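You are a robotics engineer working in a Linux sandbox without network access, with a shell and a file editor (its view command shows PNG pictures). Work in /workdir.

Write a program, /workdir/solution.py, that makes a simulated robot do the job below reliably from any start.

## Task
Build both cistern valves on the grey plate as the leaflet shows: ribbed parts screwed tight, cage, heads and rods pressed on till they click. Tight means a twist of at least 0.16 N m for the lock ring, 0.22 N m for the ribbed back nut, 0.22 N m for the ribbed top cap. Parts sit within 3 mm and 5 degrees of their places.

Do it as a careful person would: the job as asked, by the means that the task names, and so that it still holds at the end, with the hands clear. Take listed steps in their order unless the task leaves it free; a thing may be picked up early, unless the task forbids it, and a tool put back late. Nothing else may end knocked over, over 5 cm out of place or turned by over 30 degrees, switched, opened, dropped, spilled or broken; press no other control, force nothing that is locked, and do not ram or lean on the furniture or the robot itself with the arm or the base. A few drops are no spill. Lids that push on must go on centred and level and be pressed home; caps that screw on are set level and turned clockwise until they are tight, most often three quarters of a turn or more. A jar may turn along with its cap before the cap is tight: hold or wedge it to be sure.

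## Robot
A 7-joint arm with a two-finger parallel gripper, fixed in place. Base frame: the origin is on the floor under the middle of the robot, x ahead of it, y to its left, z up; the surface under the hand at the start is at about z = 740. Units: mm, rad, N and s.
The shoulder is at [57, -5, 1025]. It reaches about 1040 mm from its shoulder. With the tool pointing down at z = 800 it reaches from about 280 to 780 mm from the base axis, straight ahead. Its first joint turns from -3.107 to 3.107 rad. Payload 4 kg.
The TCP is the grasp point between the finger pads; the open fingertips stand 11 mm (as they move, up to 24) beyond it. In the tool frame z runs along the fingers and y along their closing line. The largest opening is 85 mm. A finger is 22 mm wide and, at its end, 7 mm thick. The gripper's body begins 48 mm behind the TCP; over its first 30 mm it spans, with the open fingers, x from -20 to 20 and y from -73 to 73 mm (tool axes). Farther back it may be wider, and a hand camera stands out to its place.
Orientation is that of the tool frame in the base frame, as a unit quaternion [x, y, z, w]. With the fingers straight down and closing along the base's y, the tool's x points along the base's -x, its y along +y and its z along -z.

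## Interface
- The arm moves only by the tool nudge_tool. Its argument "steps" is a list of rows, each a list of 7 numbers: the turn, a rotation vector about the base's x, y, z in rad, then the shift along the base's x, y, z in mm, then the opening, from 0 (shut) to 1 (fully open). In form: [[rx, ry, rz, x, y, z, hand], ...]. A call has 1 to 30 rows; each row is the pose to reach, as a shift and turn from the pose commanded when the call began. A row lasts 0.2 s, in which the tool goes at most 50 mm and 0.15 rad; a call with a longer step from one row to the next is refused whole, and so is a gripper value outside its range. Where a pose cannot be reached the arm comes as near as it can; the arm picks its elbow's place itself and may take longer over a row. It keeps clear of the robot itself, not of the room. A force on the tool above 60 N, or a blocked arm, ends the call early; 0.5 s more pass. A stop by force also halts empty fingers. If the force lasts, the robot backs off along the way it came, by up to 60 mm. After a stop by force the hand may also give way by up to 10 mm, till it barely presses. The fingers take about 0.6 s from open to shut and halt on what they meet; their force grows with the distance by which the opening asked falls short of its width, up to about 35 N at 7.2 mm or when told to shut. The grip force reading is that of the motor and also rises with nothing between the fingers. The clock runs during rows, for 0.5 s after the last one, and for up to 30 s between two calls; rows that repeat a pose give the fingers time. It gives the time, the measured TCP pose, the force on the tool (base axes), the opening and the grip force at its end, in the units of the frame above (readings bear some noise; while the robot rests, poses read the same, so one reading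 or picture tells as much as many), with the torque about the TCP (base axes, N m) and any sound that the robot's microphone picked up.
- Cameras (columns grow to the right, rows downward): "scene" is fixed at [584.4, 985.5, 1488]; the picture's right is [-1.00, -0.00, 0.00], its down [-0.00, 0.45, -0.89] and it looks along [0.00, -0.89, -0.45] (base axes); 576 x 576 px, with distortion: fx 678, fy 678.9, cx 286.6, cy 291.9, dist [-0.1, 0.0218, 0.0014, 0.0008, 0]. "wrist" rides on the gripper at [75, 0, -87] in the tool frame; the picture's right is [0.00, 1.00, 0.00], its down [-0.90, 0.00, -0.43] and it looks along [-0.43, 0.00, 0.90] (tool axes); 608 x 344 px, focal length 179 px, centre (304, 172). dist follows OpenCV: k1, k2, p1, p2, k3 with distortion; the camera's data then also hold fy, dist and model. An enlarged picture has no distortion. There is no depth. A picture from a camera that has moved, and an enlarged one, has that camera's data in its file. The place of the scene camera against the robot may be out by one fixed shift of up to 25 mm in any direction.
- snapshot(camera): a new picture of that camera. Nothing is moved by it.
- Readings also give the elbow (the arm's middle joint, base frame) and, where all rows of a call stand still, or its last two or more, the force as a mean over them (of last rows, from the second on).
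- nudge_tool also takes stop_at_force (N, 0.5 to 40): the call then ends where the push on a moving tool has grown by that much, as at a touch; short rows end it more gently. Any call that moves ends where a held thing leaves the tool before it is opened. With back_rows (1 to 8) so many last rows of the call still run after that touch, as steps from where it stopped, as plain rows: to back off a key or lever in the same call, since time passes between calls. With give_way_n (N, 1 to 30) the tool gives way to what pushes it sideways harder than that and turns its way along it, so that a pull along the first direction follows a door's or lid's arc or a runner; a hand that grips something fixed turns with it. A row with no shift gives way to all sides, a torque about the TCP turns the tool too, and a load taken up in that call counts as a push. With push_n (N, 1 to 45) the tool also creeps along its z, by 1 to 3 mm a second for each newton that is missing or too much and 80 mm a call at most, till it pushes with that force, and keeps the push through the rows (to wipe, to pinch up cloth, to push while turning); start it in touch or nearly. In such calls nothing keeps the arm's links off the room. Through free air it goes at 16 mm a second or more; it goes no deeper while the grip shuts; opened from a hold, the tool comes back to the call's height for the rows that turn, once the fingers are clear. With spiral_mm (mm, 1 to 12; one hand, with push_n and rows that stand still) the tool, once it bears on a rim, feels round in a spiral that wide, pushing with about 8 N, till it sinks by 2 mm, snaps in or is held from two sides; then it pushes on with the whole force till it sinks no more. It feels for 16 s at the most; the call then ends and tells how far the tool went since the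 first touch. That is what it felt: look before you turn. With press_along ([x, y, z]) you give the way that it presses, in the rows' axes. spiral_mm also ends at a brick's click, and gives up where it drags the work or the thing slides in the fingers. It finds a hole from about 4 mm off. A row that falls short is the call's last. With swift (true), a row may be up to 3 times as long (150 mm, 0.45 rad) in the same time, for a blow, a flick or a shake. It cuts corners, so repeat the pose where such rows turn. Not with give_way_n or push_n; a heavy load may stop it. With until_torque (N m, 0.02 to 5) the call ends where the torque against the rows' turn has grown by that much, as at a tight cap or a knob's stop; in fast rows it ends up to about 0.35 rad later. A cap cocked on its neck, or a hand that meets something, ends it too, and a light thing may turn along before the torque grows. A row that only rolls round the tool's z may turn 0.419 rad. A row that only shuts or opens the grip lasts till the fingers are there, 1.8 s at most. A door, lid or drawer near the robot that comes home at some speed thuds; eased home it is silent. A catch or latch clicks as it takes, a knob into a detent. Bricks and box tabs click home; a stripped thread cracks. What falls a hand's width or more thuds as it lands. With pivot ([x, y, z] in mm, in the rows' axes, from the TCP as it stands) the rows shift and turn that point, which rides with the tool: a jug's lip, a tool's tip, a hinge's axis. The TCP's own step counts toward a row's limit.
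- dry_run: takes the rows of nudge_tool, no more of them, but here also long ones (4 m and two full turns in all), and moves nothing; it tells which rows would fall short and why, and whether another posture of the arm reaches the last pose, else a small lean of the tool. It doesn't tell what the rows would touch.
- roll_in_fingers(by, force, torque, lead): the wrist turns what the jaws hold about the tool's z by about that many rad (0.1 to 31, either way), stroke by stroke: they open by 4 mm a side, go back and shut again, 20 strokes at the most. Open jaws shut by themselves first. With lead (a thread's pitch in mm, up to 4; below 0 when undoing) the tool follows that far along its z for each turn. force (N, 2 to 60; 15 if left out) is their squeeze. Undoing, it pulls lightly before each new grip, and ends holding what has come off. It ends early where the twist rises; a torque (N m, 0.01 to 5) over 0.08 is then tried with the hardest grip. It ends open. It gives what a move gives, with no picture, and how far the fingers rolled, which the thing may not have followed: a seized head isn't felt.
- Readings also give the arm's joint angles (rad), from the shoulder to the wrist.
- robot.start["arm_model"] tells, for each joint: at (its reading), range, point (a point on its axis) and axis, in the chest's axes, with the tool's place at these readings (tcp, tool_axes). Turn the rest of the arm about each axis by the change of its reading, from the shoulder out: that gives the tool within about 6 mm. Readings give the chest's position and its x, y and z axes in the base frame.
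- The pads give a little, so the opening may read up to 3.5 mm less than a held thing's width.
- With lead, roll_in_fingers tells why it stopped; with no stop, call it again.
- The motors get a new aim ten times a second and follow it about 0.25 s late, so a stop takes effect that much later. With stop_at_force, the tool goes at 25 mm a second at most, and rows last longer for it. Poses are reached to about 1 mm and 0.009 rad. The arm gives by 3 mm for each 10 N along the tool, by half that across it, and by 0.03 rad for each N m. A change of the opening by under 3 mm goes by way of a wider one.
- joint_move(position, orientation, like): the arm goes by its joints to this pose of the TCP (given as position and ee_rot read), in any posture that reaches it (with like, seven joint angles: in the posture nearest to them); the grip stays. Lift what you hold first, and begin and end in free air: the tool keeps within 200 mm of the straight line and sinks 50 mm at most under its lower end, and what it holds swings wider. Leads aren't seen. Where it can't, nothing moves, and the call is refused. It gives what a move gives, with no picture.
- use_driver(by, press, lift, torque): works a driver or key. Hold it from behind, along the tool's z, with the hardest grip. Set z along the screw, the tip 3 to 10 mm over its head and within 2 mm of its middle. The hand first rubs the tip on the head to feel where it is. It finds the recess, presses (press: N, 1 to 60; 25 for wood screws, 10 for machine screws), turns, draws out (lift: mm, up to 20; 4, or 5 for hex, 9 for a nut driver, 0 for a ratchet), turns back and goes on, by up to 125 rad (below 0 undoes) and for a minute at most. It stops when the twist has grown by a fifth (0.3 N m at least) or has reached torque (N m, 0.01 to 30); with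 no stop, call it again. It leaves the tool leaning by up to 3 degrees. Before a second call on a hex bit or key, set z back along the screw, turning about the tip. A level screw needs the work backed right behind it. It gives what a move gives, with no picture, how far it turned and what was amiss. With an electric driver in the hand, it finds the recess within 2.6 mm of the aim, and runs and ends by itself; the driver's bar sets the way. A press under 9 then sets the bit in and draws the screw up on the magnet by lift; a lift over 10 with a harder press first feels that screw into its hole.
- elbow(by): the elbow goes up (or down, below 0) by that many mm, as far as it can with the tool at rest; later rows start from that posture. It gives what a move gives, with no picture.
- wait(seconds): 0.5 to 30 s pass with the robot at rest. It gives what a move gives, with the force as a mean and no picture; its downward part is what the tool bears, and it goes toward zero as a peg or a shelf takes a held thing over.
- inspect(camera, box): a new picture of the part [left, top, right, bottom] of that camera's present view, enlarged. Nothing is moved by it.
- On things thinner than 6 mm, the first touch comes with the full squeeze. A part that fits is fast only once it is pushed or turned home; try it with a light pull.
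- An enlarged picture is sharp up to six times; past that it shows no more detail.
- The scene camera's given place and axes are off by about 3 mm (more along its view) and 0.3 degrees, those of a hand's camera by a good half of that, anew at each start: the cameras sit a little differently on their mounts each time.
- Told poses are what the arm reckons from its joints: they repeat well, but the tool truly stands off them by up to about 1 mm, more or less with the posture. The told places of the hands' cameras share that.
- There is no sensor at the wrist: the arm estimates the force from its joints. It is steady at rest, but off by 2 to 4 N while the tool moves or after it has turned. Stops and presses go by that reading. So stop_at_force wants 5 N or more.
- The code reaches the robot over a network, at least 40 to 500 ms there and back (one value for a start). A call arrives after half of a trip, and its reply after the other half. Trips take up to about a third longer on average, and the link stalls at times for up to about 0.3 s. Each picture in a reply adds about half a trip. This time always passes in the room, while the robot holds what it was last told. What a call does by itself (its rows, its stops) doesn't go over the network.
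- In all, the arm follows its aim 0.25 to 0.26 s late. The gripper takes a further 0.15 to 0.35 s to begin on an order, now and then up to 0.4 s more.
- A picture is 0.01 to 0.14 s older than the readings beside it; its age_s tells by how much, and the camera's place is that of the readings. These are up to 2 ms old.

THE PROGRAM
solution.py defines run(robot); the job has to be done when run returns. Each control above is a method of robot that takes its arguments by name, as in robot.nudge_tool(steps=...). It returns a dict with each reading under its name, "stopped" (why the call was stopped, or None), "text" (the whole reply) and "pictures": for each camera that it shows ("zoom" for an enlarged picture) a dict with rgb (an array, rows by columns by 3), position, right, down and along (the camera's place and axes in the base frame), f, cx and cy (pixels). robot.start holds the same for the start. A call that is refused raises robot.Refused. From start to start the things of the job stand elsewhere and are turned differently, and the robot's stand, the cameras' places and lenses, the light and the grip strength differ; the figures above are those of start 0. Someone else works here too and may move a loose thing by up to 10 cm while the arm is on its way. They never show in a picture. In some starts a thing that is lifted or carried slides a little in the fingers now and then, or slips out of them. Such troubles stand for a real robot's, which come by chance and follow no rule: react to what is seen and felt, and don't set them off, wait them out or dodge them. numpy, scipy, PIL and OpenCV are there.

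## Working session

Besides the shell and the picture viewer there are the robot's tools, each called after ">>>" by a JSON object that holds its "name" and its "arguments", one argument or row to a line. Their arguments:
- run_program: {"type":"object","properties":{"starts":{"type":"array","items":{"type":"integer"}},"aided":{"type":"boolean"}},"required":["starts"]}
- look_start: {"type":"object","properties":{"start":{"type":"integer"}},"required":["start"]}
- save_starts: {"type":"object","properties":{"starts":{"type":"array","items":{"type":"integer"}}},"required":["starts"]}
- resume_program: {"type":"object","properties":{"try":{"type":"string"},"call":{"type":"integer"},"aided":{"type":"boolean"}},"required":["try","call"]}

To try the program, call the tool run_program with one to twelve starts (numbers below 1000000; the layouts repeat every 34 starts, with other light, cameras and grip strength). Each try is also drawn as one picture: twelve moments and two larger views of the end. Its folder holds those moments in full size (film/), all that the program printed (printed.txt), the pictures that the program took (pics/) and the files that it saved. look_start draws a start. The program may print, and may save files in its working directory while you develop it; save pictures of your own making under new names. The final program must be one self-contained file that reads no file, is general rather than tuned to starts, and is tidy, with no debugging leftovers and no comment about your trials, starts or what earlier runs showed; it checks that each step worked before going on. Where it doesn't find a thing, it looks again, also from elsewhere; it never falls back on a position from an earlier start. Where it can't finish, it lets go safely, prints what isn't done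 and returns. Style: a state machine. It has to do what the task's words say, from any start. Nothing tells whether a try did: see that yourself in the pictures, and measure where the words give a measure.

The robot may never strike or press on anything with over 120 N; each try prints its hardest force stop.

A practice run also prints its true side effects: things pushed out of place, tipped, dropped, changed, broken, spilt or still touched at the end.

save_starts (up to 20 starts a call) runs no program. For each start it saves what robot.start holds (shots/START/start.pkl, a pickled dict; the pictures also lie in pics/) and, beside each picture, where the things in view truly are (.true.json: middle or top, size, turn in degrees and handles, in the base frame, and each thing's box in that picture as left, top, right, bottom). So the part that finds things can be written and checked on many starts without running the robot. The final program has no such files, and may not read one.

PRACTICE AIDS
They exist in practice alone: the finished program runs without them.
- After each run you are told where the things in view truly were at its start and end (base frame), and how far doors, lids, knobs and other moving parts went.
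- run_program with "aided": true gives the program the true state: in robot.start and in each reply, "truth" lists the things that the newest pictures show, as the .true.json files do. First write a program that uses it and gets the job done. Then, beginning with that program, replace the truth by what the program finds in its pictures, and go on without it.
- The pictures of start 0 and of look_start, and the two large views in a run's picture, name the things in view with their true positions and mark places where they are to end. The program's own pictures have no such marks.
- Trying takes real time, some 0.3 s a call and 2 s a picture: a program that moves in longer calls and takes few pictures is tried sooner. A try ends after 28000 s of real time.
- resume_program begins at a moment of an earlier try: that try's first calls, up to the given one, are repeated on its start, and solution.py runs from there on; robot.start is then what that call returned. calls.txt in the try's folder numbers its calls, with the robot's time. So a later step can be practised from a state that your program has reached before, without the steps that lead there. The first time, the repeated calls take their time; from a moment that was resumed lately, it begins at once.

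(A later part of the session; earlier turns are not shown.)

```bash
cd /workdir && cat src/2_vision.py
```

```text
# ---------------------------------------------------------------- pictures

TABLE_COLOUR = np.array([0.331, 0.42, 0.368], np.float32)
HUES = {"red": (0, 14), "orange": (26, 10), "yellow": (48, 11), "green": (138, 20), "blue": (218, 20)}


def ramp(x, zero, one):
    return np.clip((x - zero) / (one - zero), 0, 1)


def table_colour(rgb):
    """The table's colour in a wide picture, where it is the greenest large area."""
    pixels = cv2.blur(rgb, (5, 5))[::3, ::3].reshape(-1, 3).astype(np.float32)
    pixels = pixels[pixels.min(1) > 30]
    tint = np.log(pixels[:, 1:2] / pixels[:, [0, 2]])
    chosen = tint.sum(1) > np.percentile(tint.sum(1), 88)
    for _ in range(4):
        chosen = np.linalg.norm(tint - np.median(tint[chosen], 0), axis=1) < 0.08
    return np.median(pixels[chosen], 0)


class View:
    """A picture of the wrist camera, with the hand's state as it was taken."""

    def __init__(self, picture, tool, opening, table, mount):
        self.rgb, self.f = picture["rgb"], picture["f"]
        self.centre = np.array([picture["cx"], picture["cy"]]) - 0.5
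        self.size = np.array(self.rgb.shape[1::-1])
        axes = np.column_stack([picture[key] for key in ("right", "down", "along")])
        self.told = Pose(np.array(picture["position"], float), turn(turn_vector(axes)))
        self.tool, self.opening, self.table = tool, opening, table
        self.remount(mount)

    def remount(self, mount):
        """Corrects the told camera by the mount's error: a shift and a turn in its own axes."""
        self.camera = self.told @ Pose(mount[:3], turn(mount[3:]))
        self.eye = self.camera.p

    def project(self, points):
        v = (points - self.eye) @ self.camera.R
        return v[..., :2] / np.maximum(v[..., 2:], 1) * self.f + self.centre

    def ray(self, pixel):
        return unit(self.camera.R @ np.r_[(pixel - self.centre) / self.f, 1])

    def sample(self, image, points):
        pixels = self.project(points).astype(np.float32)
        values = cv2.remap(image, pixels.reshape(len(points), -1, 2), None, cv2.INTER_LINEAR)
        return values.reshape(points.shape[:-1])

    def scale(self, point):
        """Pixels to the mm at that point."""
        return self.f / max((point - self.eye) @ self.camera.R[:, 2], 20)

    @cached_property
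    def open(self):
        """1 where the hand doesn't block the view."""
        mask = np.ones(self.size[::-1], np.float32)
        for box in hand_boxes(self.opening)[:9]:
            corners = np.stack(np.meshgrid(*(box + [[-0.7], [0.7]]).T), -1).reshape(-1, 3)
            pixels = np.clip(self.project(self.tool.apply(corners)), -2e4, 2e4)
            cv2.fillConvexPoly(mask, cv2.convexHull(pixels.astype(np.int32)), 0)
        return mask

    @cached_property
    def colours(self):
        """For each colour, how much each pixel has it, from 0 to 1."""
        rgb = cv2.GaussianBlur(self.rgb.astype(np.float32) + 1, (0, 0), 0.8) * (TABLE_COLOUR / self.table)
        hue, saturation, value = cv2.split(cv2.cvtColor(rgb, cv2.COLOR_RGB2HSV))
        red, green, blue = cv2.split(np.log(rgb))
        greenish = ramp(green - 0.6 * red - 0.4 * blue, 0.07, 0.12) * ramp(abs(hue - 140), 70, 55)
        table = greenish * ramp(saturation, 0.5, 0.4) * self.open
        value = value / (np.median(value[table > 0.5]) if table.mean() > 0.05 else TABLE_COLOUR[1])
        plain = (1 - greenish) * ramp(saturation, 0.35, 0.25)
        vivid = ramp(saturation, 0.36, 0.5) * ramp(value, 0.2, 0.35)
        colours = {name: vivid * ramp(abs((hue - mid + 180) % 360 - 180), half + 4, half - 1)
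                   for name, (mid, half) in HUES.items()}
        colours["wood"] = ramp(abs(hue - 30), 16, 12) * ramp(saturation, 0.25, 0.35)
        colours["orange"] *= ramp(saturation, 0.55, 0.72)
        colours["table"] = table * ramp(value, 0.15, 0.25)
        colours["black"] = plain * ramp(value, 0.7, 0.55)
        colours["white"] = plain * ramp(value, 0.55, 1.15)
        colours["steel"] = plain * ramp(value, 0.4, 0.65)
        colours["grey"] = np.maximum(colours["steel"], colours["green"] + colours["orange"])
        return {name: mask * self.open for name, mask in colours.items()}

    @cached_property
    def gradient(self):
        image = cv2.GaussianBlur(np.sqrt(self.rgb.astype(np.float32) + 8), (0, 0), 0.9)
        gx, gy = cv2.Scharr(image, -1, 1, 0) / 32, cv2.Scharr(image, -1, 0, 1) / 32
        grain = float(np.median(np.linalg.norm(gx, axis=2))) + 0.01
        return gx / grain, gy / grain

    def probe(self, shape, pose, reach):
        """Looks across the shape's edges for edges in the picture, that many mm either way.

        Gives the points, the pixels that each moves across its edge per mm of shift,
        and the offsets and strengths of what was found.
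        """
        scale = self.scale(pose.apply(shape.middle))
        points, tangents = shape.edges(pose.inverse().apply(self.eye), max(1.0, 2.5 / scale))
        points, tangents = pose.apply(points), tangents @ pose.R.T
        shown = self.sample(self.open, points) > 0.99
        if shown.sum() < 12:
            return None
        points, tangents = points[shown], tangents[shown]
        pixels = self.project(points)
        along = unit(self.project(points + 0.1 * tangents) - pixels)
        across = np.c_[-along[:, 1], along[:, 0]]
        span = int(reach * scale) + 3
        steps = np.arange(-span, span + 1)
        lines = (pixels[:, None] + across[:, None] * steps[:, None]).astype(np.float32)
        gx, gy, free = (cv2.remap(g, lines, None, cv2.INTER_LINEAR) for g in (*self.gradient, self.open))
        normal, skew = (np.linalg.norm(gx * d[:, :1, None] + gy * d[:, 1:, None], axis=2)
                        for d in (across, along))
        a, b, c = normal[:, :-2], normal[:, 1:-1], normal[:, 2:]
        peaks = np.maximum(b - 2 * skew[:, 1:-1] - 1, 0) * ((b > a) & (b >= c)) * free[:, 1:-1]
        offsets = steps[1:-1] + np.clip((a - c) / np.minimum(2 * (a + c - 2 * b), -1e-6), -0.5, 0.5)
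        slope = np.stack([((self.project(points + 0.01 * e) - pixels) * across).sum(1) * 100
                          for e in np.eye(3)], 1)
        return points, slope, offsets, peaks / (peaks + 3)

    def silhouette(self, shape, pose):
        mask = np.zeros(self.size[::-1], np.uint8)
        for facet in np.clip(16 * self.project(pose.apply(shape.facets)), -3e5, 3e5).astype(np.int32):
            cv2.fillConvexPoly(mask, facet, 1, cv2.LINE_8, 4)
        return mask


# ---------------------------------------------------------------- fitting shapes

def settle(probes, blurs, stiffness, rest=0.0):
    """The change of parameters that lays the probed edges on those of the pictures.

    A probe is (pixels per parameter, offsets, strengths, pixels per mm). Edges attract
    over each of the blurs (mm) in turn; the stiffness draws the parameters to rest.
    """
    x = np.zeros(len(stiffness))
    for blur in np.repeat(blurs, 4):
        matrix, vector = np.diag(stiffness), stiffness * rest
        for slope, offsets, strengths, scale in probes:
            miss = (offsets - (slope @ x)[:, None]) / max(blur * scale, 0.8)
            weights = strengths * np.exp(-0.5 * miss ** 2)
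            matrix = matrix + (slope.T * weights.sum(1)) @ slope
            vector = vector + slope.T @ (weights * offsets).sum(1)
        x = np.linalg.solve(matrix, vector)
    return x


SLIDE = np.eye(6)[:2]
SHIFT = np.eye(6)[:3]
FREE = np.eye(6)


def fit_shape(views, shape, pose, freedom=SLIDE, reaches=(5, 2.5, 1)):
    """Moves the pose onto the pictures' edges; freedom lists the allowed shifts and turns."""
    for reach in reaches:
        middle, probes = pose.apply(shape.middle), []
        for view in views:
            if found := view.probe(shape, pose, reach):
                points, slope, offsets, strengths = found
                slope = np.c_[slope, np.cross(points - middle, slope) / shape.extent] @ freedom.T
                probes.append((slope, offsets, strengths, view.scale(middle)))
        step = settle(probes, [reach / 2, reach / 4], np.full(len(freedom), 0.5)) @ freedom
        pose = pose.turned(step[3:] / shape.extent, middle).shifted(step[:3])
    return pose


def edge_support(view, shape, pose, blur=0.3):
    """The share of the shape's edges that the picture bears out."""
    found = view.probe(shape, pose, 2 * blur)
    if found is None:
        return 0.0
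    miss = found[2] / max(blur * view.scale(pose.p), 1.0)
    return float((found[3] * np.exp(-0.5 * miss ** 2)).max(1).mean())


def likeness(views, part, pose):
    """How well the pictures show that part there, by colour and by edges: 0 to about 1."""
    scores = []
    for view in views:
        if view.sample(view.open, pose.apply(part.shape.facets)).mean() < 0.6:
            continue
        inside = view.silhouette(part.shape, pose)
        band = 2 * int(3 * view.scale(pose.p) + 1) + 1
        around = cv2.dilate(inside, np.ones((band, band), np.uint8)) - inside
        colour = view.colours[part.colour]
        within, outside = (cv2.mean(colour, m)[0] / (cv2.mean(view.open, m)[0] + 1e-3)
                           for m in (inside, around))
        scores.append(np.sqrt(max(within - 0.7 * outside, 0) * edge_support(view, part.shape, pose)))
    return float(np.sum(scores) / (len(scores) + 0.1))


# ---------------------------------------------------------------- the table from above

class Plan:
    """A grid over the reachable part of the table, filled in from several views."""
    CELL = 3.0

    def __init__(self, views):
        self.views = views
        x, y = np.meshgrid(np.arange(-330, 1200, self.CELL), np.arange(-1140, 1140, self.CELL))
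        self.points = np.stack([x, y, TABLE + 0 * x], -1)
        bare = np.max([view.sample(view.colours["table"], self.points) for view in views], 0) > 0.6
        labels, _ = ndimage.label(ndimage.binary_opening(bare, iterations=2))
        sizes = np.bincount(labels.ravel(), minlength=2)
        bare = (labels > 0) & (sizes[labels] > 0.1 * sizes[1:].max())
        top = np.zeros(x.shape, np.uint8)
        if bare.any():
            cv2.fillConvexPoly(top, cv2.convexHull(cv2.findNonZero(bare.astype(np.uint8))), 1)
        left, low, width, depth = cv2.boundingRect(top)
        window = np.s_[max(low - 8, 0):low + depth + 8, max(left - 8, 0):left + width + 8]
        self.points, self.bare, self.top = self.points[window], bare[window], top[window] > 0

    def depth(self, mask):
        """How far inside the mask each cell lies; below 0 outside."""
        inside, outside = (cv2.distanceTransform(m.astype(np.uint8), cv2.DIST_L2, 5) for m in (mask, ~mask))
        return np.clip(inside - outside, -300, 300) * self.CELL

    def lookup(self, grid, points):
        cells = np.round((points[..., :2] - self.points[0, 0, :2]) / self.CELL).astype(int)
        return grid[np.clip(cells[..., 1], 0, grid.shape[0] - 1), np.clip(cells[..., 0], 0, grid.shape[1] - 1)]

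    def share(self, colour, height):
        """The share of the views that show this colour at this height."""
        total, count = 0, 0.15
        for view in self.views:
            pixels = view.project(self.points + height * UP).astype(np.float32)
            total = total + cv2.remap(view.colours[colour], pixels, None, cv2.INTER_LINEAR)
            count = count + cv2.remap(view.open, pixels, None, cv2.INTER_LINEAR)
        return total / count

    def spots(self, part, allowed, count):
        """The places whose colour best suits the part standing there."""
        corners, tall = part.shape.corners, part.shape.height > 30
        reach = np.hypot(*np.mgrid[-16:17, -16:17]) * self.CELL
        bore = 0 if tall else corners[:, 0].min()
        score = 0
        for height in np.linspace(0.25, 0.95, 2 + tall) * part.shape.height:
            off = abs(corners[:, 1] - height)
            radius = corners[off <= off.min() + 3, 0].max()
            body = (reach <= radius) & (reach >= bore)
            halo = (reach > radius + 4) & (reach < radius + 14) | (reach < bore - 4)
            kernel = body / body.sum() - 0.9 * halo / halo.sum()
            score = score + cv2.filter2D(self.share(part.colour, height) ** 2, -1, kernel)
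        score = score * allowed
        peaks = np.argwhere((score == ndimage.maximum_filter(score, 11)) & (score > 0.02))
        peaks = peaks[np.argsort(-score[tuple(peaks.T)])][:count]
        return self.points[tuple(peaks.T)]

    def candidates(self, part, allowed):
        """(likeness, pose) for the places where the part may stand."""
        for spot in self.spots(part, allowed, 4 if part.colour in HUES else 10):
            pose = fit_shape(self.views, part.shape, Pose(spot), reaches=(9, 4))
            pose = face_sockets(self.views, part, pose)
            yield likeness(self.views, part, pose), pose

    def plate(self):
        """The plate's pose, with its x from the flush valve to the fill valve."""
        covered = (self.top & ~self.bare) * self.share("steel", 8).astype(np.float32)
        cells = np.dstack(np.meshgrid(*[np.arange(-46, 47) * self.CELL] * 2))
        best, found = 0.45, None
        for angle in np.arange(0, np.pi, 0.035):
            out = (abs(cells @ turn(angle * UP)[:2, :2]) - PLATE_HALF).max(2)
            body, halo = out < 0, (out > 3) & (out < 15)
            score = (cv2.filter2D(covered, -1, body / body.sum())
                     * cv2.filter2D(self.bare.astype(np.float32), -1, halo / halo.sum()))
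            if score.max() > best:
                best, found = score.max(), (self.points.reshape(-1, 3)[score.argmax()], angle)
        if found is None:
            return None
        middle, angle = found
        seat, ends = Part("seat", "white", SEAT, "flush"), []
        for way in (angle, angle + np.pi):
            pose = fit_shape(self.views, SEAT, Pose(middle - VALVE_SPACING / 2 * heading(way)), reaches=(12, 8, 4))
            ends.append((likeness(self.views, seat, pose), way))
        return Pose(middle, turn(max(ends)[1] * UP))

    def rack(self):
        """The wooden rack as a block, if it is in view."""
        wood = ndimage.binary_opening((self.share("wood", RACK_HEIGHT) > 0.55) & self.top, np.ones((5, 5)))
        labels, count = ndimage.label(wood)
        if count:
            largest = labels == 1 + np.bincount(labels.ravel())[1:].argmax()
            (x, y), (length, width), angle = cv2.minAreaRect(self.points[largest][:, :2].astype(np.float32))
            if length * width > 3000:
                return block((x, y), RACK_HEIGHT, 2, (length / 2, width / 2), np.radians(angle))
        return None


def face_sockets(views, part, pose):
    """Turns the rod head about its axis so that its x points to the orange socket."""
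    if part.name != "rod head":
        return pose
    angles = np.arange(0, 2 * np.pi, 0.05)
    spread = np.array([5.5 * heading(a) + z * UP for a in np.arange(8) * np.pi / 4 for z in (30, 35)])
    ways = SOCKET_OFFSET * np.array([heading(a) for a in angles])[:, None]
    score = sum(view.sample(view.colours[colour], pose.apply(side * ways + spread)).sum(1)
                for view in views for colour, side in (("orange", 1), ("green", -1)))
    score = ndimage.gaussian_filter1d(score, 2, mode="wrap")
    return Pose(pose.p, pose.R @ turn(angles[score.argmax()] * UP))


def calibrate(sightings, places):
    """Finds the camera mount's error and the true places of the fixed shapes together.

    A sighting is (view, shape, index into places).
    """
    mount, places = np.zeros(6), np.array(places)
    stiffness = np.r_[[8.0] * 3, [4e6] * 3, [0.1] * (2 * len(places))]
    for reach in (8, 6, 4, 3, 2, 1, 1):
        probes = []
        for view, shape, index in sightings:
            view.remount(mount)
            if found := view.probe(shape, Pose(places[index]), reach):
                points, slope, offsets, strengths = found
                full = np.zeros((len(points), len(stiffness)))
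                full[:, :3] = -slope @ view.camera.R
                full[:, 3:6] = -np.cross(points - view.eye, slope) @ view.camera.R
                full[:, 6 + 2 * index:8 + 2 * index] = slope[:, :2]
                probes.append((full, offsets, strengths, view.scale(places[index] + shape.middle)))
        step = settle(probes, [reach / 2, reach / 4], stiffness, np.r_[-mount, np.zeros(2 * len(places))])
        mount += step[:6]
        places[:, :2] += step[6:].reshape(-1, 2)
    return mount, places
```

```bash
cd /workdir && cat src/3_arm.py && cat dev/shim.py
```

```text
# ---------------------------------------------------------------- the arm

UPPER_ARM, FOREARM, HAND_LENGTH = 420.8, 314.3, 309.5
ACROSS = np.array([0.0, 1.0, 0.0])


class Trouble(Exception):
    """A step that did not work."""


def posture(pose):
    """The joint angles that reach the pose with the elbow up."""
    wrist = pose.p - HAND_LENGTH * pose.R[:, 2] - SHOULDER
    bend = np.arccos(np.clip((wrist @ wrist - UPPER_ARM ** 2 - FOREARM ** 2) / (2 * UPPER_ARM * FOREARM), -1, 1))
    lean = (np.arctan2(np.hypot(*wrist[:2]), wrist[2])
            - np.arctan2(FOREARM * np.sin(bend), UPPER_ARM + FOREARM * np.cos(bend)))
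    m = tool_axes(azimuth_of(wrist), np.pi - lean - bend).T @ pose.R
    return np.array([azimuth_of(wrist), lean, 0.0, bend, -np.arctan2(-m[1, 2], -m[0, 2]),
                     np.arccos(np.clip(m[2, 2], -1, 1)), -np.arctan2(-m[2, 1], m[2, 0])])


def tool_at(joints):
    pose = Pose(SHOULDER)
    signs = (1, 1, -1, 1, -1, 1, -1)
    lengths = (0, UPPER_ARM, 0, FOREARM, 0, HAND_LENGTH, 0)
    for i, (angle, sign, length) in enumerate(zip(joints, signs, lengths)):
        R = pose.R @ turn(sign * angle * (ACROSS if i % 2 else UP))
        pose = Pose(pose.p + length * R[:, 2], R)
    return Pose(pose.p, pose.R @ turn(np.pi * UP))


def strain(pose):
    """0 for a pose that is easy to reach, rising toward the joints' ends; inf beyond them."""
    q = posture(pose)
    room = np.array([q[3] - 0.25, 2.45 - q[3], 2.3 - abs(q[4]), q[5] - 0.1, 1.97 - q[5], 2.9 - abs(q[6])])
    return np.inf if room.min() < 0 else float((np.maximum(1 - room / 0.4, 0) ** 2).sum())


def between(a, b, share):
    return Pose(a.p + share * (b.p - a.p), turn(share * turn_vector(b.R @ a.R.T)) @ a.R)


class Arm:
    """The robot's calls, in terms of poses. Keeps the commanded pose as its aim."""

    def __init__(self, robot):
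        self.robot = robot
        self.mount = np.zeros(6)
        self.table = table_colour(robot.snapshot(camera="wrist")["pictures"]["wrist"]["rgb"])
        self.read(robot.wait(seconds=0.5))
        self.aim, self.order = self.pose, min(self.opening, FULL_OPENING)

    def read(self, reply):
        self.reply = reply
        self.pose = Pose(np.array(reply["position"], float), Rotation.from_quat(reply["ee_rot"]).as_matrix())
        self.joints = np.array(reply["joint angles"], float)
        self.opening = reply["grip_width"]
        self.force = np.array(reply.get("mean force", reply["force"]), float)
        self.torque = np.array(reply["ft_torque"], float)
        return reply

    def jump(self, pose):
        """Goes by the joints, which also puts the elbow back up."""
        self.read(self.robot.joint_move(position=pose.p.tolist(), like=posture(pose).tolist(),
                                        orientation=Rotation.from_matrix(pose.R).as_quat().tolist()))
        return self.arrive(pose)

    def arrive(self, pose):
        there = (not self.reply["stopped"] and np.linalg.norm(pose.p - self.pose.p) < 15
                 and np.linalg.norm(turn_vector(pose.R @ self.pose.R.T)) < 0.08)
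        self.aim = pose if there else self.pose
        return there

    def follow(self, poses, **options):
        """One row for each pose. False if the arm was stopped on the way."""
        for first in range(0, len(poses), 30):
            batch = poses[first:first + 30]
            rows = [[*turn_vector(pose.R @ self.aim.R.T).tolist(), *(pose.p - self.aim.p).tolist(),
                     float(self.order / FULL_OPENING)] for pose in batch]
            self.read(self.robot.nudge_tool(steps=rows, **options))
            if not self.arrive(batch[-1]):
                return False
        return True

    def move(self, pose, step=30.0, **options):
        """Goes straight to the pose, by that many mm a row."""
        rows = int(max(np.linalg.norm(pose.p - self.aim.p) / step,
                       np.linalg.norm(turn_vector(pose.R @ self.aim.R.T)) / 0.13)) + 1
        return self.follow([between(self.aim, pose, (i + 1) / rows) for i in range(rows)] + [pose], **options)

    def rise(self, by, **options):
        return self.move(self.aim.shifted(by * UP), **options)

    def grip(self, opening):
        self.order = float(np.clip(opening, 0, FULL_OPENING))
        self.follow([self.aim])

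    def press(self, force, rows, **options):
        """Pushes straight down with that force."""
        self.follow([self.aim] * rows, push_n=force, press_along=[0, 0, -1], **options)
        self.aim = self.pose

    def picture(self, box):
        zoom = self.robot.inspect(camera="wrist", box=[int(v) for v in box])["pictures"]["zoom"]
        return View(zoom, self.pose, self.opening, self.table, self.mount)

    def look_at(self, points, margin):
        """An enlarged picture that takes in the points and a margin round them."""
        v = (self.pose @ CAMERA).inverse().apply(points.reshape(-1, 3))
        depth = np.maximum(v[:, 2:], 20)
        low, high = ((v[:, :2] - margin) / depth).min(0), ((v[:, :2] + margin) / depth).max(0)
        half = PICTURE / 2 * np.clip((FOCAL * (high - low) / PICTURE).max(), 1 / 5, 1)
        centre = np.clip(PICTURE / 2 + FOCAL * (low + high) / 2, half, PICTURE - half)
        return self.picture([*(centre - half), *(centre + half)])


# ======== DEV SHIM
import pickle, time, os, sys, traceback
np.set_printoptions(suppress=True, precision=2, linewidth=250)
_log=open('log.txt','w'); _n=[0]; _truth={}; _t0=time.time()
def log(*a):
    print(_n[0],*[('%.2f'%x if isinstance(x,float) else x) for x in a],file=_log,flush=True)
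def show(view,shape,pose,tag):
    im=cv2.resize(view.rgb,None,fx=1.5,fy=1.5,interpolation=cv2.INTER_CUBIC)
    P=pose.apply(shape.edges(pose.inverse().apply(view.eye),3)[0])
    for u in (view.project(P)+.5)*1.5-.5: cv2.circle(im,tuple(np.round(np.clip(u,-9999,9999)*16).astype(int).tolist()),10,(255,0,255),-1,cv2.LINE_AA,4)
    cv2.putText(im,f'{_n[0]} {tag}',(200,16),0,.55,(255,255,0))
    cv2.imwrite(f'v{_n[0]:04d}_{tag}.jpg',im[:,190:-190,::-1])
_known=('stopped','text','time_s','position','ee_rot','force','ft_torque','grip_width','grasp_force','joint angles','elbow','chest position','chest axes','pictures','truth','mean force',"joints allow a turn about the tool's z of",'taken','stops so far')
class Spy:
    def __init__(s,r): s.r=r; s.start=r.start; s.Refused=r.Refused
    def __getattr__(s,name):
        f=getattr(s.r,name)
        def g(**kw):
            try: r=f(**kw)
            except Exception as e:
                log('  !REFUSED',name,e); raise
            _n[0]+=1
            for t in r.get('truth') or []: _truth[t['name']]=t
            o={k:v for k,v in kw.items() if k not in('steps','position','orientation','like','camera','press_along')}
            if 'steps' in kw: o['n']=len(kw['steps']); o['last']=np.round(kw['steps'][-1],2).tolist()
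            if 'position' in r: log('  >',name[:5],o,r['position'],'F',r.get('mean force',r['force']),'T',r['ft_torque'],'w',r['grip_width'],'q3,6,7',[round(r['joint angles'][i],2) for i in (2,5,6)],'t',r['time_s'],r['stopped'] or '',{k:v for k,v in r.items() if k not in _known and not k.startswith('stopped in')} or '')
            return r
        return g
def tru(name):
    t=_truth.get(name); return t and (t['centre'],'foot',t['foot_top_z'][0]-740,'yaw',t['yaw'],'tilt',t['tilt'],{k:v for k,v in t.items() if k not in('name','centre','size','yaw','tilt','foot_top_z','box')})
def dump(view,name,pose,tag):
    t=_truth.get(name)
    pic=dict(rgb=view.rgb,f=view.f,cx=view.centre[0]+.5,cy=view.centre[1]+.5,position=view.told.p,right=view.told.R[:,0],down=view.told.R[:,1],along=view.told.R[:,2])
    with open('views.pkl','ab') as f: pickle.dump(dict(n=_n[0],pic=pic,tool=(view.tool.p,view.tool.R),opening=view.opening,table=view.table,name=name,pose=None if pose is None else (pose.p,pose.R),tag=tag,truth=dict(_truth)),f)
def save_state(j):
    b=j.bench; pl=b.plan
    P=lambda x: None if x is None else (x.p,x.R)
    st=dict(n=_n[0],parts=[(P(p.pose),p.fitted) for p in b.parts],plate=P(b.plate),rack=b.rack,leaflets=b.leaflets,free=b.free,axis=b.axis,
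            plan=(pl.points,pl.bare,pl.top),mount=j.arm.mount,table=j.arm.table,aim=P(j.arm.aim),order=j.arm.order)
    import gzip
    with gzip.open(f'state{_n[0]:04d}.gz','wb') as f: pickle.dump(st,f)
def load_state(j,blob):
    import gzip,base64
    st=pickle.loads(gzip.decompress(base64.b64decode(blob))); b=j.bench
    P=lambda x: None if x is None else Pose(*x)
    for p,(pose,fitted) in zip(b.parts,st['parts']): p.pose,p.fitted=P(pose),fitted
    b.plate,b.rack,b.leaflets,b.free,b.axis=P(st['plate']),st['rack'],st['leaflets'],st['free'],st['axis']
    b.plan=Plan.__new__(Plan); b.plan.points,b.plan.bare,b.plan.top=st['plan']; b.plan.views=[]
    j.arm.mount,j.arm.table,j.arm.aim,j.arm.order=st['mount'],st['table'],P(st['aim']),st['order']
    _n[0]+=st['n']
_show=show
def show(view,shape,pose,tag,name=None):
    _show(view,shape,pose,tag); dump(view,name or _cur[0],pose,tag)
_cur=[None]
```

```bash
cd /workdir && cat src/4_job.py
```

```text
# ---------------------------------------------------------------- the bench

WIDE_BOX = (114, 0, 494, 215)


class Bench:
    """What is known of the things on the table."""

    def __init__(self):
        self.parts = valve_set()
        self.plan = self.plate = self.rack = self.leaflets = None
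        self.axis = {}

    def __getitem__(self, name):
        return next(part for part in self.parts if part.name == name)

    def take_in(self, plan):
        """Finds the plate, the rack and the leaflets on the plan."""
        self.plan = plan
        self.plate = self.plate or plan.plate()
        if self.plate is None:
            return
        for valve, side in (("flush", -1), ("fill", 1)):
            self.axis.setdefault(valve, self.plate.apply(side * VALVE_SPACING / 2 * heading(0)))
        self.rack = plan.rack()
        fixed = gaps(self.furniture(), plan.points)[0].min(-1)
        covered = plan.top & ~plan.bare & (fixed > 12)
        leaflets = covered & (plan.depth(plan.depth(covered) > 42) > -75)
        self.leaflets = -plan.depth(leaflets)
        self.free = (fixed > 3) & (plan.depth(covered) < 42) & (plan.depth(plan.top) > -6)

    def furniture(self):
        plate = block(self.plate.p, PLATE_HEIGHT, 1, PLATE_HALF, azimuth_of(self.plate.R[:, 0]))
        return [plate] + [self.rack] * (self.rack is not None)

    def find_standing(self):
        """Gives each loose part the best of the places that no better match has taken."""
        loose = [part for part in self.parts if not part.fitted]
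        offers = [(score, part, pose) for part in loose for score, pose in self.plan.candidates(part, self.free)]
        found = {}
        for score, part, pose in sorted(offers, key=lambda offer: -offer[0]):
            taken = any(apart(pose.p, other_pose.p) < part.shape.radius + other.shape.radius - 4
                        for other, other_pose in found.items())
            if score > 0.28 and part not in found and not taken:
                found[part] = pose
                log("found", part.name, pose.p, score)
        for part in loose:
            part.pose = found.get(part)

    def blocks(self, without=()):
        blocks = self.furniture()
        blocks += shape_blocks(SEAT, Pose(self.axis["flush"])) + shape_blocks(STEM, Pose(self.axis["fill"]))
        for part in self.parts:
            if part.pose is not None and part not in without:
                blocks += shape_blocks(part.shape, part.pose)
        return np.array(blocks)

    def clearance(self, points, blocks):
        """The least distance from the points to anything but the table."""
        middle = (points.min(0) + points.max(0)) / 2
        near = gaps(blocks, middle)[0] < np.hypot(*np.ptp(points, axis=0)[:2]) / 2 + 30
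        near &= blocks[:, 2] > points[:, 2].min() - 30
        height = points[:, 2] - TABLE
        leaflets = np.maximum(self.plan.lookup(self.leaflets, points) + 0.2 * np.minimum(height, 150),
                              height - LEAFLET_HEIGHT)
        least = min(30.0, leaflets.min())
        if near.any():
            beside, above = gaps(blocks[near], points[points[:, 2] < blocks[near, 2].max() + 30])
            least = min(least, np.maximum(beside, above).min())
        return least


def hold(width, tips, azimuth, tilt=0.0):
    """The tool's pose for a hold on something upright whose foot is at the origin."""
    R = tool_axes(azimuth, tilt)
    pinch = np.array([-min(6.0, 20 * np.sin(tilt)), 0, tip_reach(width) - 4])
    lowest = np.array([-11.0, 0, tip_reach(width)])
    return Pose(np.r_[-(R @ pinch)[:2], tips - (R @ lowest)[2]], R)


# ---------------------------------------------------------------- the job

class Job:
    def __init__(self, robot):
        self.arm = Arm(robot)
        self.bench = Bench()
        self.part = None
        self.held = None

    def body(self):
        """Points on the hand and on what it holds, in the tool frame."""
        points = hand_points(round(self.arm.opening))
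        if self.held is None:
            return points
        return np.vstack([points, self.held.apply(self.part.shape.facets[:, 0])])

    def travel(self, goal):
        """Goes up, across by the joints as low as is clear, and down to the goal."""
        arm, body = self.arm, self.body()
        blocks = self.bench.blocks([self.part] if self.held else [])
        for level in np.arange(min(arm.aim.p[2], goal.p[2]), TABLE + 460, 20):
            first, last = (pose.shifted(max(level - pose.p[2], 0) * UP) for pose in (arm.aim, goal))
            first, last = within_reach(first), within_reach(last)
            a, b = posture(first), posture(last)
            room = [self.bench.clearance(tool_at(a + share * (b - a)).apply(body), blocks)
                    for share in np.linspace(0, 1, 25)]
            if min(room) >= 18:
                break
        log("travel level", level - TABLE, min(room))
        if np.linalg.norm(first.p - arm.aim.p) > 1:
            arm.move(first)
        arm.jump(last)
        if np.linalg.norm(last.p - goal.p) > 0.01:
            arm.move(goal, 20)

    def survey(self):
        arm, views = self.arm, []

        def look(azimuth, reach, tilt):
            arm.jump(Pose(at_height(SHOULDER + reach * heading(azimuth), 360), tool_axes(azimuth, tilt)))
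            views.append(arm.picture(WIDE_BOX))

        start = bearing(arm.pose.p)
        for way in (1, -1):
            azimuths = []
            for azimuth in start + way * np.arange(0.19, 2, 0.38):
                look(azimuth, 560, 0.28)
                azimuths.append(azimuth)
                ahead = np.array([at_height(SHOULDER + r * heading(azimuth + way * 0.42), 0)
                                  for r in range(560, 800, 10)])
                if views[-1].sample(views[-1].colours["table"], ahead).mean() < 0.15:
                    break
            for azimuth in azimuths[::-1]:
                look(azimuth, 400, 0.03)
        self.bench.take_in(Plan(views))
        self.bench.find_standing()

    def calibrate(self):
        arm, bench, sightings = self.arm, self.bench, []
        arm.grip(FULL_OPENING)
        turns = [-2.3, -0.8, 0.8, 2.3]
        for index, (valve, shape) in enumerate((("flush", SEAT), ("fill", STEM))):
            foot = bench.axis[valve]
            for angle, height in zip(turns, (180, 250, 180, 250) if index == 0 else (175,) * 4):
                self.travel(Pose(at_height(foot, height), tool_axes(bearing(foot) + angle)))
                sightings.append((arm.look_at(foot + shape.facets, 10), shape, index))
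            turns.reverse()
        arm.mount, (flush, fill) = calibrate(sightings, [bench.axis["flush"], bench.axis["fill"]])
        log("cal", arm.mount[:3], np.degrees(arm.mount[3:]), flush, fill, apart(flush, fill), bench.axis,
            [round(edge_support(v, s, Pose((flush, fill)[i])), 2) for v, s, i in sightings])
        for v, s, i in sightings: show(v, s, Pose((flush, fill)[i]), f"cal{id(v)%1000}", ("seat", "stem")[i])
        bench.axis = {"flush": flush, "fill": fill}
        bench.plate = Pose((flush + fill) / 2, turn(azimuth_of(fill - flush) * UP))

    def plan_grasp(self):
        part = self.part
        blocks, best = self.bench.blocks([part]), (np.inf, None, None, None)
        for tilt in np.arange(0, 0.75, 0.1):
            for angle in np.arange(-2.8, 2.81, 0.14):
                pose = hold(part.width, part.tips, bearing(part.pose.p) + angle, tilt).shifted(part.pose.p)
                cost = 4 * strain(pose) + strain(pose.shifted(90 * UP)) + 0.3 * abs(angle) + 10 * tilt + 2 * (tilt > 0)
                for spare in (16, 9):
                    if cost < best[0]:
                        room = self.bench.clearance(pose.apply(hand_points(round(part.width + spare))), blocks)
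                        total = cost + 0.1 * max(15 - room, 0) ** 2 + 0.2 * (16 - spare)
                        if total < best[0]:
                            best = (total, pose, part.width + spare, (angle, tilt, room))
        log("grasp", best[0], best[2:])
        return best[1:3]

    def pick(self):
        arm, part = self.arm, self.part
        pose, opening = self.plan_grasp()
        self.travel(pose.shifted((part.shape.height - part.tips + 45) * UP))
        arm.grip(opening)
        view = arm.look_at(part.pose.apply(part.shape.facets), 12)
        seen = face_sockets([view], part, fit_shape([view], part.shape, part.pose, reaches=(8, 4, 2, 1)))
        log("locate", seen.p, seen.p - part.pose.p, likeness([view], part, seen))
        show(view, part.shape, seen, "locate")
        pose, part.pose = pose.shifted(seen.p - part.pose.p), seen
        arm.move(pose.shifted((part.shape.height - part.tips + 8) * UP), 15)
        arm.move(pose, 5, stop_at_force=8)
        arm.grip(0)
        self.held = arm.pose.inverse() @ part.pose
        arm.rise(25, step=10)

    def target(self):
        part, bench = self.part, self.bench
        if part.shape is ROD:
            side = 1 if part.colour == "orange" else -1
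            return at_height(bench["rod head"].pose.apply(np.array([side * SOCKET_OFFSET, 0, 36])), 0)
        return bench.axis[part.valve]

    def carry(self):
        arm, part, bench = self.arm, self.part, self.bench
        foot = self.target()
        blocks, best = bench.blocks([p for p in bench.parts if p is part]), (np.inf, None)
        yaws = [azimuth_of(bench.plate.R[:, 0])] if part.name == "rod head" else np.arange(0, 2 * np.pi, 0.14)
        for yaw in yaws:
            high = Pose(at_height(foot, part.entry + 25), turn(yaw * UP)) @ self.held.inverse()
            low = high.shifted((self.lowest() - part.entry - 25) * UP)
            room = bench.clearance(low.apply(hand_points(round(part.width + 12))), blocks)
            cost = 4 * strain(low) + strain(high) + 0.3 * abs(posture(high)[6]) + 0.1 * max(15 - room, 0) ** 2
            if cost < best[0] or best[1] is None:
                best = (cost, high, room)
        log("place", best[0], best[2])
        self.travel(best[1])
        guess = arm.pose @ self.held
        view = arm.look_at(guess.apply(part.shape.facets), 8)
        seen = fit_shape([view], part.shape, guess)
        free = fit_shape([view], part.shape, seen, FREE, (3, 2, 1))
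        log("held", (seen.p - guess.p) @ arm.pose.R, likeness([view], part, seen), "free",
            (free.p - guess.p) @ arm.pose.R, np.degrees(turn_vector(free.R @ guess.R.T) @ arm.pose.R),
            likeness([view], part, free))
        show(view, part.shape, seen, "held")
        self.held = arm.pose.inverse() @ seen
        arm.move(Pose(at_height(foot, part.entry + 8), arm.aim.R @ self.held.R) @ self.held.inverse(), 8)

    def lowest(self):
        """How low the held part's foot can go before its guide nears the palm."""
        part = self.part
        return max(part.home, part.entry + 5 - PALM - self.held.p[2])

    def foot(self):
        return (self.arm.pose @ self.held).p[2] - TABLE

    def insert(self):
        arm, part = self.arm, self.part
        low = self.lowest() - (12 if self.lowest() == part.home else 0)
        arm.rise(low - self.foot(), step=3, stop_at_force=7)
        log("insert foot", self.foot(), "entry", part.entry, "home", part.home)

    def release(self):
        arm, part = self.arm, self.part
        part.pose, self.held = arm.pose @ self.held, None
        part.pose.p[2] = TABLE + part.home
        arm.grip(part.width + 12)
        arm.rise(max(TABLE + part.entry + 60 - arm.aim.p[2], 70), step=15)
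        part.fitted = True
        view = arm.look_at(part.pose.apply(part.shape.facets), 20)
        show(view, part.shape, part.pose, "placed")


def within_reach(pose):
    """The pose, drawn toward the robot as far as is needed to reach it."""
    for _ in range(40):
        if posture(pose)[3] > 0.25:
            break
        pose = pose.shifted(-4 * heading(bearing(pose.p)))
    return pose
```

```bash
cd /workdir && for f in dev/e2.py dev/e3.py dev/e13.py dev/e14.py dev/e17.py dev/e18.py; do echo "=== $f"; cat $f; done
```

```text
=== dev/e2.py
def touch(j,xy,h):
    a=j.arm; a.grip(0); j.travel(Pose(at_height(xy,h+24+25),tool_axes(bearing(xy))))
    a.rise(-15,step=5); a.rise(-20,step=0.8,stop_at_force=6); log('TOUCH',h,a.pose.p[2]-TABLE-24.2,a.force); a.rise(30)
def wind(j,torque):
    a,b,p=j.arm,j.bench,j.part; axis=b.axis['fill']; foot=40.; tilt=0.5
    blocks=b.blocks([q for q in b.parts if q.fitted and q.valve=='fill']); blocks=np.array([k for k in blocks if apart(k,axis)>3])
    angles=np.arange(2.8,-2.81,-0.14); best=[];run=[]
    for an in angles:
        po=hold(p.width,p.tips,bearing(axis)+an,tilt).shifted(at_height(axis,29))
        ok=strain(po)<0.5 and strain(po.shifted(60*UP))<1 and b.clearance(po.apply(hand_points(48)),blocks)>8
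        run=run+[an] if ok else []
        if len(run)>len(best): best=run
    best=best[:16] if best[0]<0 else best[-16:]
    log('stroke',best[0],best[-1])
    arc=lambda f:[hold(p.width,p.tips,bearing(axis)+an,tilt).shifted(at_height(axis,f)) for an in best]
    a.grip(50)
    s=arc(foot)[0]; pre=s.shifted(-50*s.R[:,2]); 
    j.travel(pre.shifted(70*UP)); a.move(pre,15,stop_at_force=10); a.move(s,8,stop_at_force=10)
    for k in range(16):
        v=a.look_at(at_height(axis,foot)+p.shape.facets,12); show(v,p.shape,Pose(at_height(axis,foot)),'wind'); log('truth',tru(p.name),'est',foot)
        a.grip(0); z0=a.pose.p[2]; A=arc(foot)
        ok=a.follow(A[1:]+[A[-1]],push_n=6,press_along=[0,0,-1],until_torque=torque); a.aim=a.pose
        foot+=a.pose.p[2]-z0; foot=max(foot,28)
        i=int(np.argmin([np.linalg.norm(turn_vector(q.R@a.pose.R.T)) for q in A]))
        log('stroke',k,'ok',ok,'dz',a.pose.p[2]-z0,'i',i)
        a.grip(48); A=arc(foot); a.follow(A[i::-1]+[A[0]])
        if not ok and i<4: break
    v=a.look_at(at_height(axis,foot)+p.shape.facets,12); show(v,p.shape,Pose(at_height(axis,foot)),'wind'); log('truth',tru(p.name),'est',foot)
    a.move(pre,15); a.rise(70)
def top(j,valve):
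    return max([{'fill':132,'flush':84}[valve]]+[_truth[q.name]['foot_top_z'][1]-740 for q in j.bench.parts if q.fitted and q.valve==valve and q.shape is not ROD])
def run(robot):
    j=Job(Spy(robot)); a=j.arm; j.survey(); j.calibrate(); b=j.bench
    touch(j,b.axis['fill'],132); touch(j,b.axis['flush'],84); touch(j,b.plate.apply(np.array([0,-45.,0])) if apart(b.plate.apply(np.array([0,-45.,0])),SHOULDER)<0 else b.plate.apply(np.array([-92,-45.,0])),12)
    for p in j.bench.parts:
        save_state(j)
        log('=====',p.name); j.part=p; _cur[0]=p.name; p.entry=top(j,p.valve)
        j.pick(); j.carry(); log('truth',tru(p.name)); j.insert()
        if p.fixing=='click':
            a.press(30,8); log('pressed foot',j.foot(),a.reply['text'][-300:] if p.name=='inlet head' else '')
        if p.fixing=='screw' and p.name!='ribbed back nut':
            a.look_at((a.pose@j.held).apply(p.shape.facets),8); log('truth',tru(p.name))
            if a.pose.R[2,2]>-0.998:
                f=j.foot(); a.grip(p.width+14); a.rise(50); g=hold(p.width,p.tips,bearing(b.axis[p.valve])).shifted(at_height(b.axis[p.valve],f)); a.jump(g.shifted(50*UP)); a.move(g,8,stop_at_force=8)
            for k in range(3):
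                r=a.read(a.robot.roll_in_fingers(by=12,lead=3,torque=p.torque*1.5)); a.aim=a.pose; a.order=a.opening; log(r['text'][:900].replace('\n',' | '))
                a.look_at((a.pose@j.held).apply(p.shape.facets),8); log('truth',tru(p.name))
                if r['stopped']: break
        j.release(); log('truth',tru(p.name))
        t=_truth[p.name]; p.pose.p[2]=t['foot_top_z'][0]
        if p.name=='ribbed back nut': save_state(j); wind(j,0.5)
=== dev/e3.py
KEY={6: [693.0, 637.9, 1288.4], 40: [764.7, 644.1, 1209.6], 74: [874.4, 916.9, 1437.0], 108: [928.6, 521.3, 1349.1]}

def peek(j,*names):
    a=j.arm; p=j.part; ax=at_height(j.bench.axis[p.valve],p.home)
    v=a.look_at(ax+p.shape.facets,14); t=_truth[p.name]; show(v,p.shape,Pose(at_height(ax,t['foot_top_z'][0]-740)),'peek')
    log('truth',[(n,_truth[n]['foot_top_z'][0]-740,_truth[n]['yaw']) for n in (p.name,)+names])
def wind(j,torque):
    a,b,p=j.arm,j.bench,j.part; axis=b.axis['fill']; foot=40.; tilt=0.5
    best=np.linspace(2.52,0.56,15)
    arc=lambda f:[hold(p.width,p.tips,bearing(axis)+an,tilt).shifted(at_height(axis,f-(best[0]-an)/np.pi)) for an in best]
    a.grip(58)
    s=arc(foot)[0]; pre=s.shifted(-50*s.R[:,2]); 
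    j.travel(pre.shifted(70*UP)); a.move(pre,15,stop_at_force=10); a.move(s,8,stop_at_force=10)
    stops=0
    for k in range(26):
        if k%4==0 or k>10 or stops: peek(j)
        a.grip(0); A=arc(foot)
        ok=a.follow(A[1:]+[A[-1]]*2,until_torque=torque)
        i=int(np.argmin([np.linalg.norm(turn_vector(q.R@a.pose.R.T)) for q in A]))
        foot=max(foot-(best[0]-best[i])/np.pi,28.5)
        log('stroke',k,'ok',ok,'i',i,'foot',foot,'torque',torque)
        a.grip(58); z=arc(foot)[0].p[2]; A=[q.shifted((z-q.p[2])*UP) for q in A]; a.follow(A[i::-1]+[A[0]]*2)
        if k%4==3: a.jump(A[0])
        if not ok:
            stops+=1; torque=[.3,.3,.4,.5,.7,1,1.5,2,3,3][stops]
        if stops>7: break
    peek(j)
    a.move(pre,15); a.rise(70)
def screw(j,other,pitch):
    a,b,p=j.arm,j.bench,j.part; axis=b.axis[p.valve]; foot=j.foot()
    at=lambda an,f: hold(p.width,p.tips,bearing(axis)+an).shifted(at_height(axis,f))
    an=wrap(azimuth_of(a.aim.R[:,0])-bearing(axis)); torque=0.3; stops=0
    for k in range(9):
        first=True
        while an>-2.4:
            A=[at(an-0.2*i,foot-0.2*i*pitch/6.283-0.7) for i in range(1,7)]
            ok=a.follow(A+[A[-1]]*2,until_torque=torque); now=an+wrap(azimuth_of(a.pose.R[:,0])-bearing(axis)-an)
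            foot=max(foot-(an-now)*pitch/6.283,p.home); an=now
            if not ok:
                stops+=1; torque=[.3,.3,.4,.5,.7,1,1.5,2,3,3][stops]; peek(j,other)
                if stops>7: return
        peek(j,other); a.grip(p.width+14)
        a.follow([at(x,foot-0.7) for x in np.linspace(an,2.8,24)[1:]]+[at(2.8,foot-0.7)]*2); an=2.8; a.jump(at(an,foot-0.7)); a.grip(0)
def run(robot):
    s=min(KEY,key=lambda k:np.linalg.norm(np.array(KEY[k])-robot.start['pictures']['scene']['position']))
    j=Job(Spy(robot)); a=j.arm; aim,order,table=a.aim,a.order,a.table; load_state(j,STATE); _n[0]=2; a.aim,a.order,a.table=aim,order,table
    j.calibrate(); b=j.bench
    todo={6:['rubber washer','ribbed back nut'],40:['inlet head','diaphragm plug','ribbed top cap'],74:['valve cage','lock ring'],108:['inlet filter','inlet head','diaphragm plug','ribbed top cap']}[s]
    for n in todo:
        p=b[n]; save_state(j)
        log('=====',p.name); j.part=p; _cur[0]=p.name
        for k in range(3):
            j.pick(); a.rise(110,step=30); a.follow([a.aim]*2)
            if a.opening>3: break
            j.held=None; a.aim=a.pose; a.grip(60)
        j.carry(); j.insert()
        if p.fixing=='click' and not a.reply.get('heard'):
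            a.press(30,8); log('pressed foot',j.foot())
        if p.fixing=='screw' and p.name!='ribbed back nut':
            other='inlet head' if p.valve=='fill' else 'valve cage'
            peek(j,other); save_state(j)
            if s==108:
                for by,t in ((12,.22),(6,.22),(3,.22),(3,.1),(3,.05),(3,.26)):
                    r=a.read(a.robot.roll_in_fingers(by=by,lead=2.5,torque=t)); a.aim=a.pose; a.order=a.opening; peek(j,other)
            else: screw(j,other,2.5)
        j.release(); log('truth',tru(p.name))
        if p.name=='ribbed back nut': save_state(j); wind(j,0.3)
=== dev/e13.py
def run(robot):
    j=Job(Spy(robot)); a=j.arm; load_state(j,STATE); b=j.bench; p=j.part=b['lock ring']; other='valve cage'; axis=b.axis[p.valve]
    a.aim=a.pose; a.order=0
    def yaws():
        a.look_at(at_height(axis,122)+p.shape.facets,14); return np.array([_truth[n]['yaw'] for n in (p.name,other)])
    y=[yaws()]; foot=_truth[p.name]['foot_top_z'][0]-740
    def rep(tag,look=True):
        h=a.reply.get('heard')
        y.append(yaws() if look else y[-1]); log('RES',tag,'turned',(y[-1]-y[-2])%-360,'rel',(y[-1][0]-y[-1][1])%360,'F',a.force,'T',a.torque,a.opening,'p',a.pose.p-at_height(axis,tip_reach(36)),(a.reply['stopped'] or '')[:18],h,_truth[other]['tilt'],_truth[p.name]['foot_top_z'][0]-740); return h
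    a.rise(131.5-foot,step=4); rep('low'); a.grip(60); rep('drop')
    at=lambda an,h: Pose(at_height(axis,h+tip_reach(36)),tool_axes(bearing(axis)+an))
    a.rise(25); a.grip(36); top=148.3
    a.move(at(2.4,top+5)); a.jump(at(2.4,top+5))
    def stroke(push,a0,a1,step):
        nonlocal top
        a.move(at(a0,top+1),2)
        a.follow([at(a0,top+1)]*5+[at(x,top+1) for x in np.linspace(a0,a1,int((a0-a1)/step)+2)]+[at(a1,top+1)],push_n=push); rep(f'stroke {push}')
        top=a.pose.p[2]-TABLE-tip_reach(36); t=a.torque
        a.rise(8+push*.6,step=3); rep('lift',False); a.aim=Pose(np.r_[a.aim.p[:2],a.pose.p[2]],a.aim.R); h=a.aim.p[2]-TABLE-tip_reach(36)
        return h
    def back(a1,a0,h): a.follow([at(x,h) for x in np.linspace(a1,a0,int(abs(a0-a1)/.38)+2)]+[at(a0,h)]*2)
    for k in range(4):
        h=stroke(12,2.4,-2.4,.25); back(-2.4,2.4 if k<3 else .5,h)
    for f in (12,16,20,25,30,20):
        h=stroke(f,.5,-.5,.1); back(-.5,.5,h)
=== dev/e14.py
def run(robot):
    j=Job(Spy(robot)); a=j.arm; load_state(j,STATE); b=j.bench; p=j.part=b['lock ring']; other='valve cage'; axis=b.axis[p.valve]
    a.aim=a.pose; a.order=36
    def yaws():
        a.look_at(at_height(axis,122)+p.shape.facets,14); return np.array([_truth[n]['yaw'] for n in (p.name,other)])
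    y=[yaws()]
    def rep(tag,look=True):
        h=a.reply.get('heard')
        y.append(yaws() if look else y[-1]); log('RES',tag,'turned',(y[-1]-y[-2])%-360,'rel',(y[-1][0]-y[-1][1])%360,'F',a.force,'T',a.torque,a.opening,'p',a.pose.p-at_height(axis,tip_reach(36)),(a.reply['stopped'] or '')[:18],h,_truth[other]['tilt'],a.joints[2]); return h
    at=lambda an,h: Pose(at_height(axis,h+tip_reach(36)),tool_axes(bearing(axis)+an))
    def elbow(): a.read(a.robot.elbow(by=200)); rep('elbow',False)
    def back(a1,a0,h): a.follow([at(x,h) for x in np.linspace(a1,a0,int(abs(a0-a1)/.38)+2)]+[at(a0,h)]*2)
    top=138.7
    elbow(); a.jump(at(.4,top+7)); rep('jump',False)
    def resnap():
        a.grip(70); a.move(hold(60,3,bearing(axis)+.4).shifted(at_height(axis,103)),5); a.grip(0); h=rep('shut',False)
        for k in range(4):
            if h: break
            a.rise(-1); h=rep('down',False)
        a.grip(70); rep('open',False); a.move(at(.4,top+7),5); a.grip(36); rep('up',False)
    def stroke(push,a0,a1,step):
        a.move(at(a0,top+1),2)
        a.follow([at(a0,top+1)]*5,push_n=push); h=rep(f'press {push}',False)
        a.follow([at(x,top+1) for x in np.linspace(a0,a1,int((a0-a1)/step)+2)]+[at(a1,top+1)],push_n=push); h=rep(f'stroke {push}') or h
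        a.rise(8+push*.9,step=3); h=rep('lift',False) or h
        a.aim=Pose(np.r_[a.aim.p[:2],a.pose.p[2]],a.aim.R); a.move(at(a1,top+7)); elbow(); a.jump(at(a0,top+7))
        return h
    resnap()
    for f in (8,12,12,16,16,20,20,25,30):
        if stroke(f,.4,-.4,.1): resnap()
=== dev/e17.py
def run(robot):
    j=Job(Spy(robot)); a=j.arm; load_state(j,STATE); b=j.bench; p=j.part=b['ribbed top cap']; other='inlet head'; axis=b.axis[p.valve]; foot=152
    a.aim=a.pose; a.order=0
    at=lambda an,d=(0,0,0): hold(p.width,0,bearing(axis)+an).shifted(at_height(axis,foot)+d)
    def yaws():
        a.look_at(at_height(axis,foot)+p.shape.facets,14); return np.array([_truth[n]['yaw'] for n in (p.name,other)])
    y=[yaws()]
    def rep(tag):
        h=a.reply.get('heard')
        y.append(yaws()); log('RES',tag,'turned',(y[-1]-y[-2]+180)%360-180,'rel',(y[-1][0]-y[-1][1])%360,'F',a.force@at(0).R,'T',a.torque@at(0).R,a.opening,'dp',(a.pose.p-at(0).p)@at(0).R,(a.reply['stopped'] or '')[:40],h,_truth[other]['tilt'],_truth[p.name]['centre'])
    a.grip(64); a.rise(80); a.jump(at(.3,80*UP))
    for f,tl in ((10,.12),(16,.12),(16,.16),(22,.14),(22,.18),(28,.16),(28,.2),(34,.2),(40,.2)):
        a.jump(at(.3,40*UP)); a.move(at(.3),10); a.grip(0); d=heading(bearing(axis)+np.pi/2)
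        T=lambda an,s=1: at(an).turned(s*tl*np.cross(UP,d),at_height(axis,140))
        a.follow([T(.3,s) for s in np.linspace(0,1,8)]+[T(.3)]*6+[T(x) for x in np.linspace(.3,-.3,12)]+[T(-.3)],push_n=f,press_along=d.tolist()); rep(f'side {f} {tl}')
        a.follow([T(-.3,s) for s in np.linspace(1,0,8)]+[T(-.3,0)]*3,push_n=1,press_along=d.tolist()); a.aim=a.pose; a.grip(66); rep('   free'); a.aim=a.pose; a.rise(40)
=== dev/e18.py
def run(robot):
    j=Job(Spy(robot)); a=j.arm; load_state(j,STATE); b=j.bench; p=j.part=b['lock ring']; other='valve cage'; axis=b.axis[p.valve]
    a.aim=a.pose; a.order=36
    def yaws():
        a.look_at(at_height(axis,122)+p.shape.facets,14); return np.array([_truth[n]['yaw'] for n in (p.name,other)])
    y=[yaws()]; snapped=[False]
    def rep(tag,look=False):
        h=a.reply.get('heard')
        if h: snapped[0]=h.endswith('snap')
        y.append(yaws() if look else y[-1]); log('RES',tag,'turned',(y[-1]-y[-2]+180)%360-180,'rel',(y[-1][0]-y[-1][1])%360,'F',a.force,'Tz',a.torque[2],a.opening,'p',a.pose.p-at_height(axis,tip_reach(52)),(a.reply['stopped'] or '')[:18],h); return h
    at=lambda an,h: Pose(at_height(axis,h+tip_reach(52)),tool_axes(bearing(axis)+an))
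    a.jump(at(.2,148))
    def resnap():
        a.grip(70); a.move(at(.2,106),5); a.grip(0)
        for k in range(5):
            if a.reply.get('heard'): snapped[0]=True; break
            a.rise(-1)
        a.grip(70); rep(f'resnap {k}'); a.move(at(.2,122),5)
    def close(to,rows):
        a.read(a.robot.nudge_tool(steps=[[0]*6+[float(w/FULL_OPENING)] for w in np.r_[np.linspace(a.order,to,rows),to,to,to]])); a.order=to
    for mode in 'AAABBBBCCCC':
        if not snapped[0]: resnap()
        log('RES ---',mode)
        if mode=='A':
            a.move(at(.2,122)); a.grip(55); a.move(at(.2,109),2); rep('ledge'); a.grip(0); rep('shut'); h=109
        else:
            a.move(at(.2,122)); a.grip(58); close(49 if mode=='B' else 47,12); rep('shut'); log('RES grip',a.reply['grasp_force']); h=121.5
        a.follow([at(x,h) for x in np.linspace(.2,-.15,8)]+[at(-.15,h)]); rep('twist',True)
        a.grip(56); rep('open'); a.move(at(-.15,122)); a.grip(66); a.move(at(.2,122)); rep('back')
```

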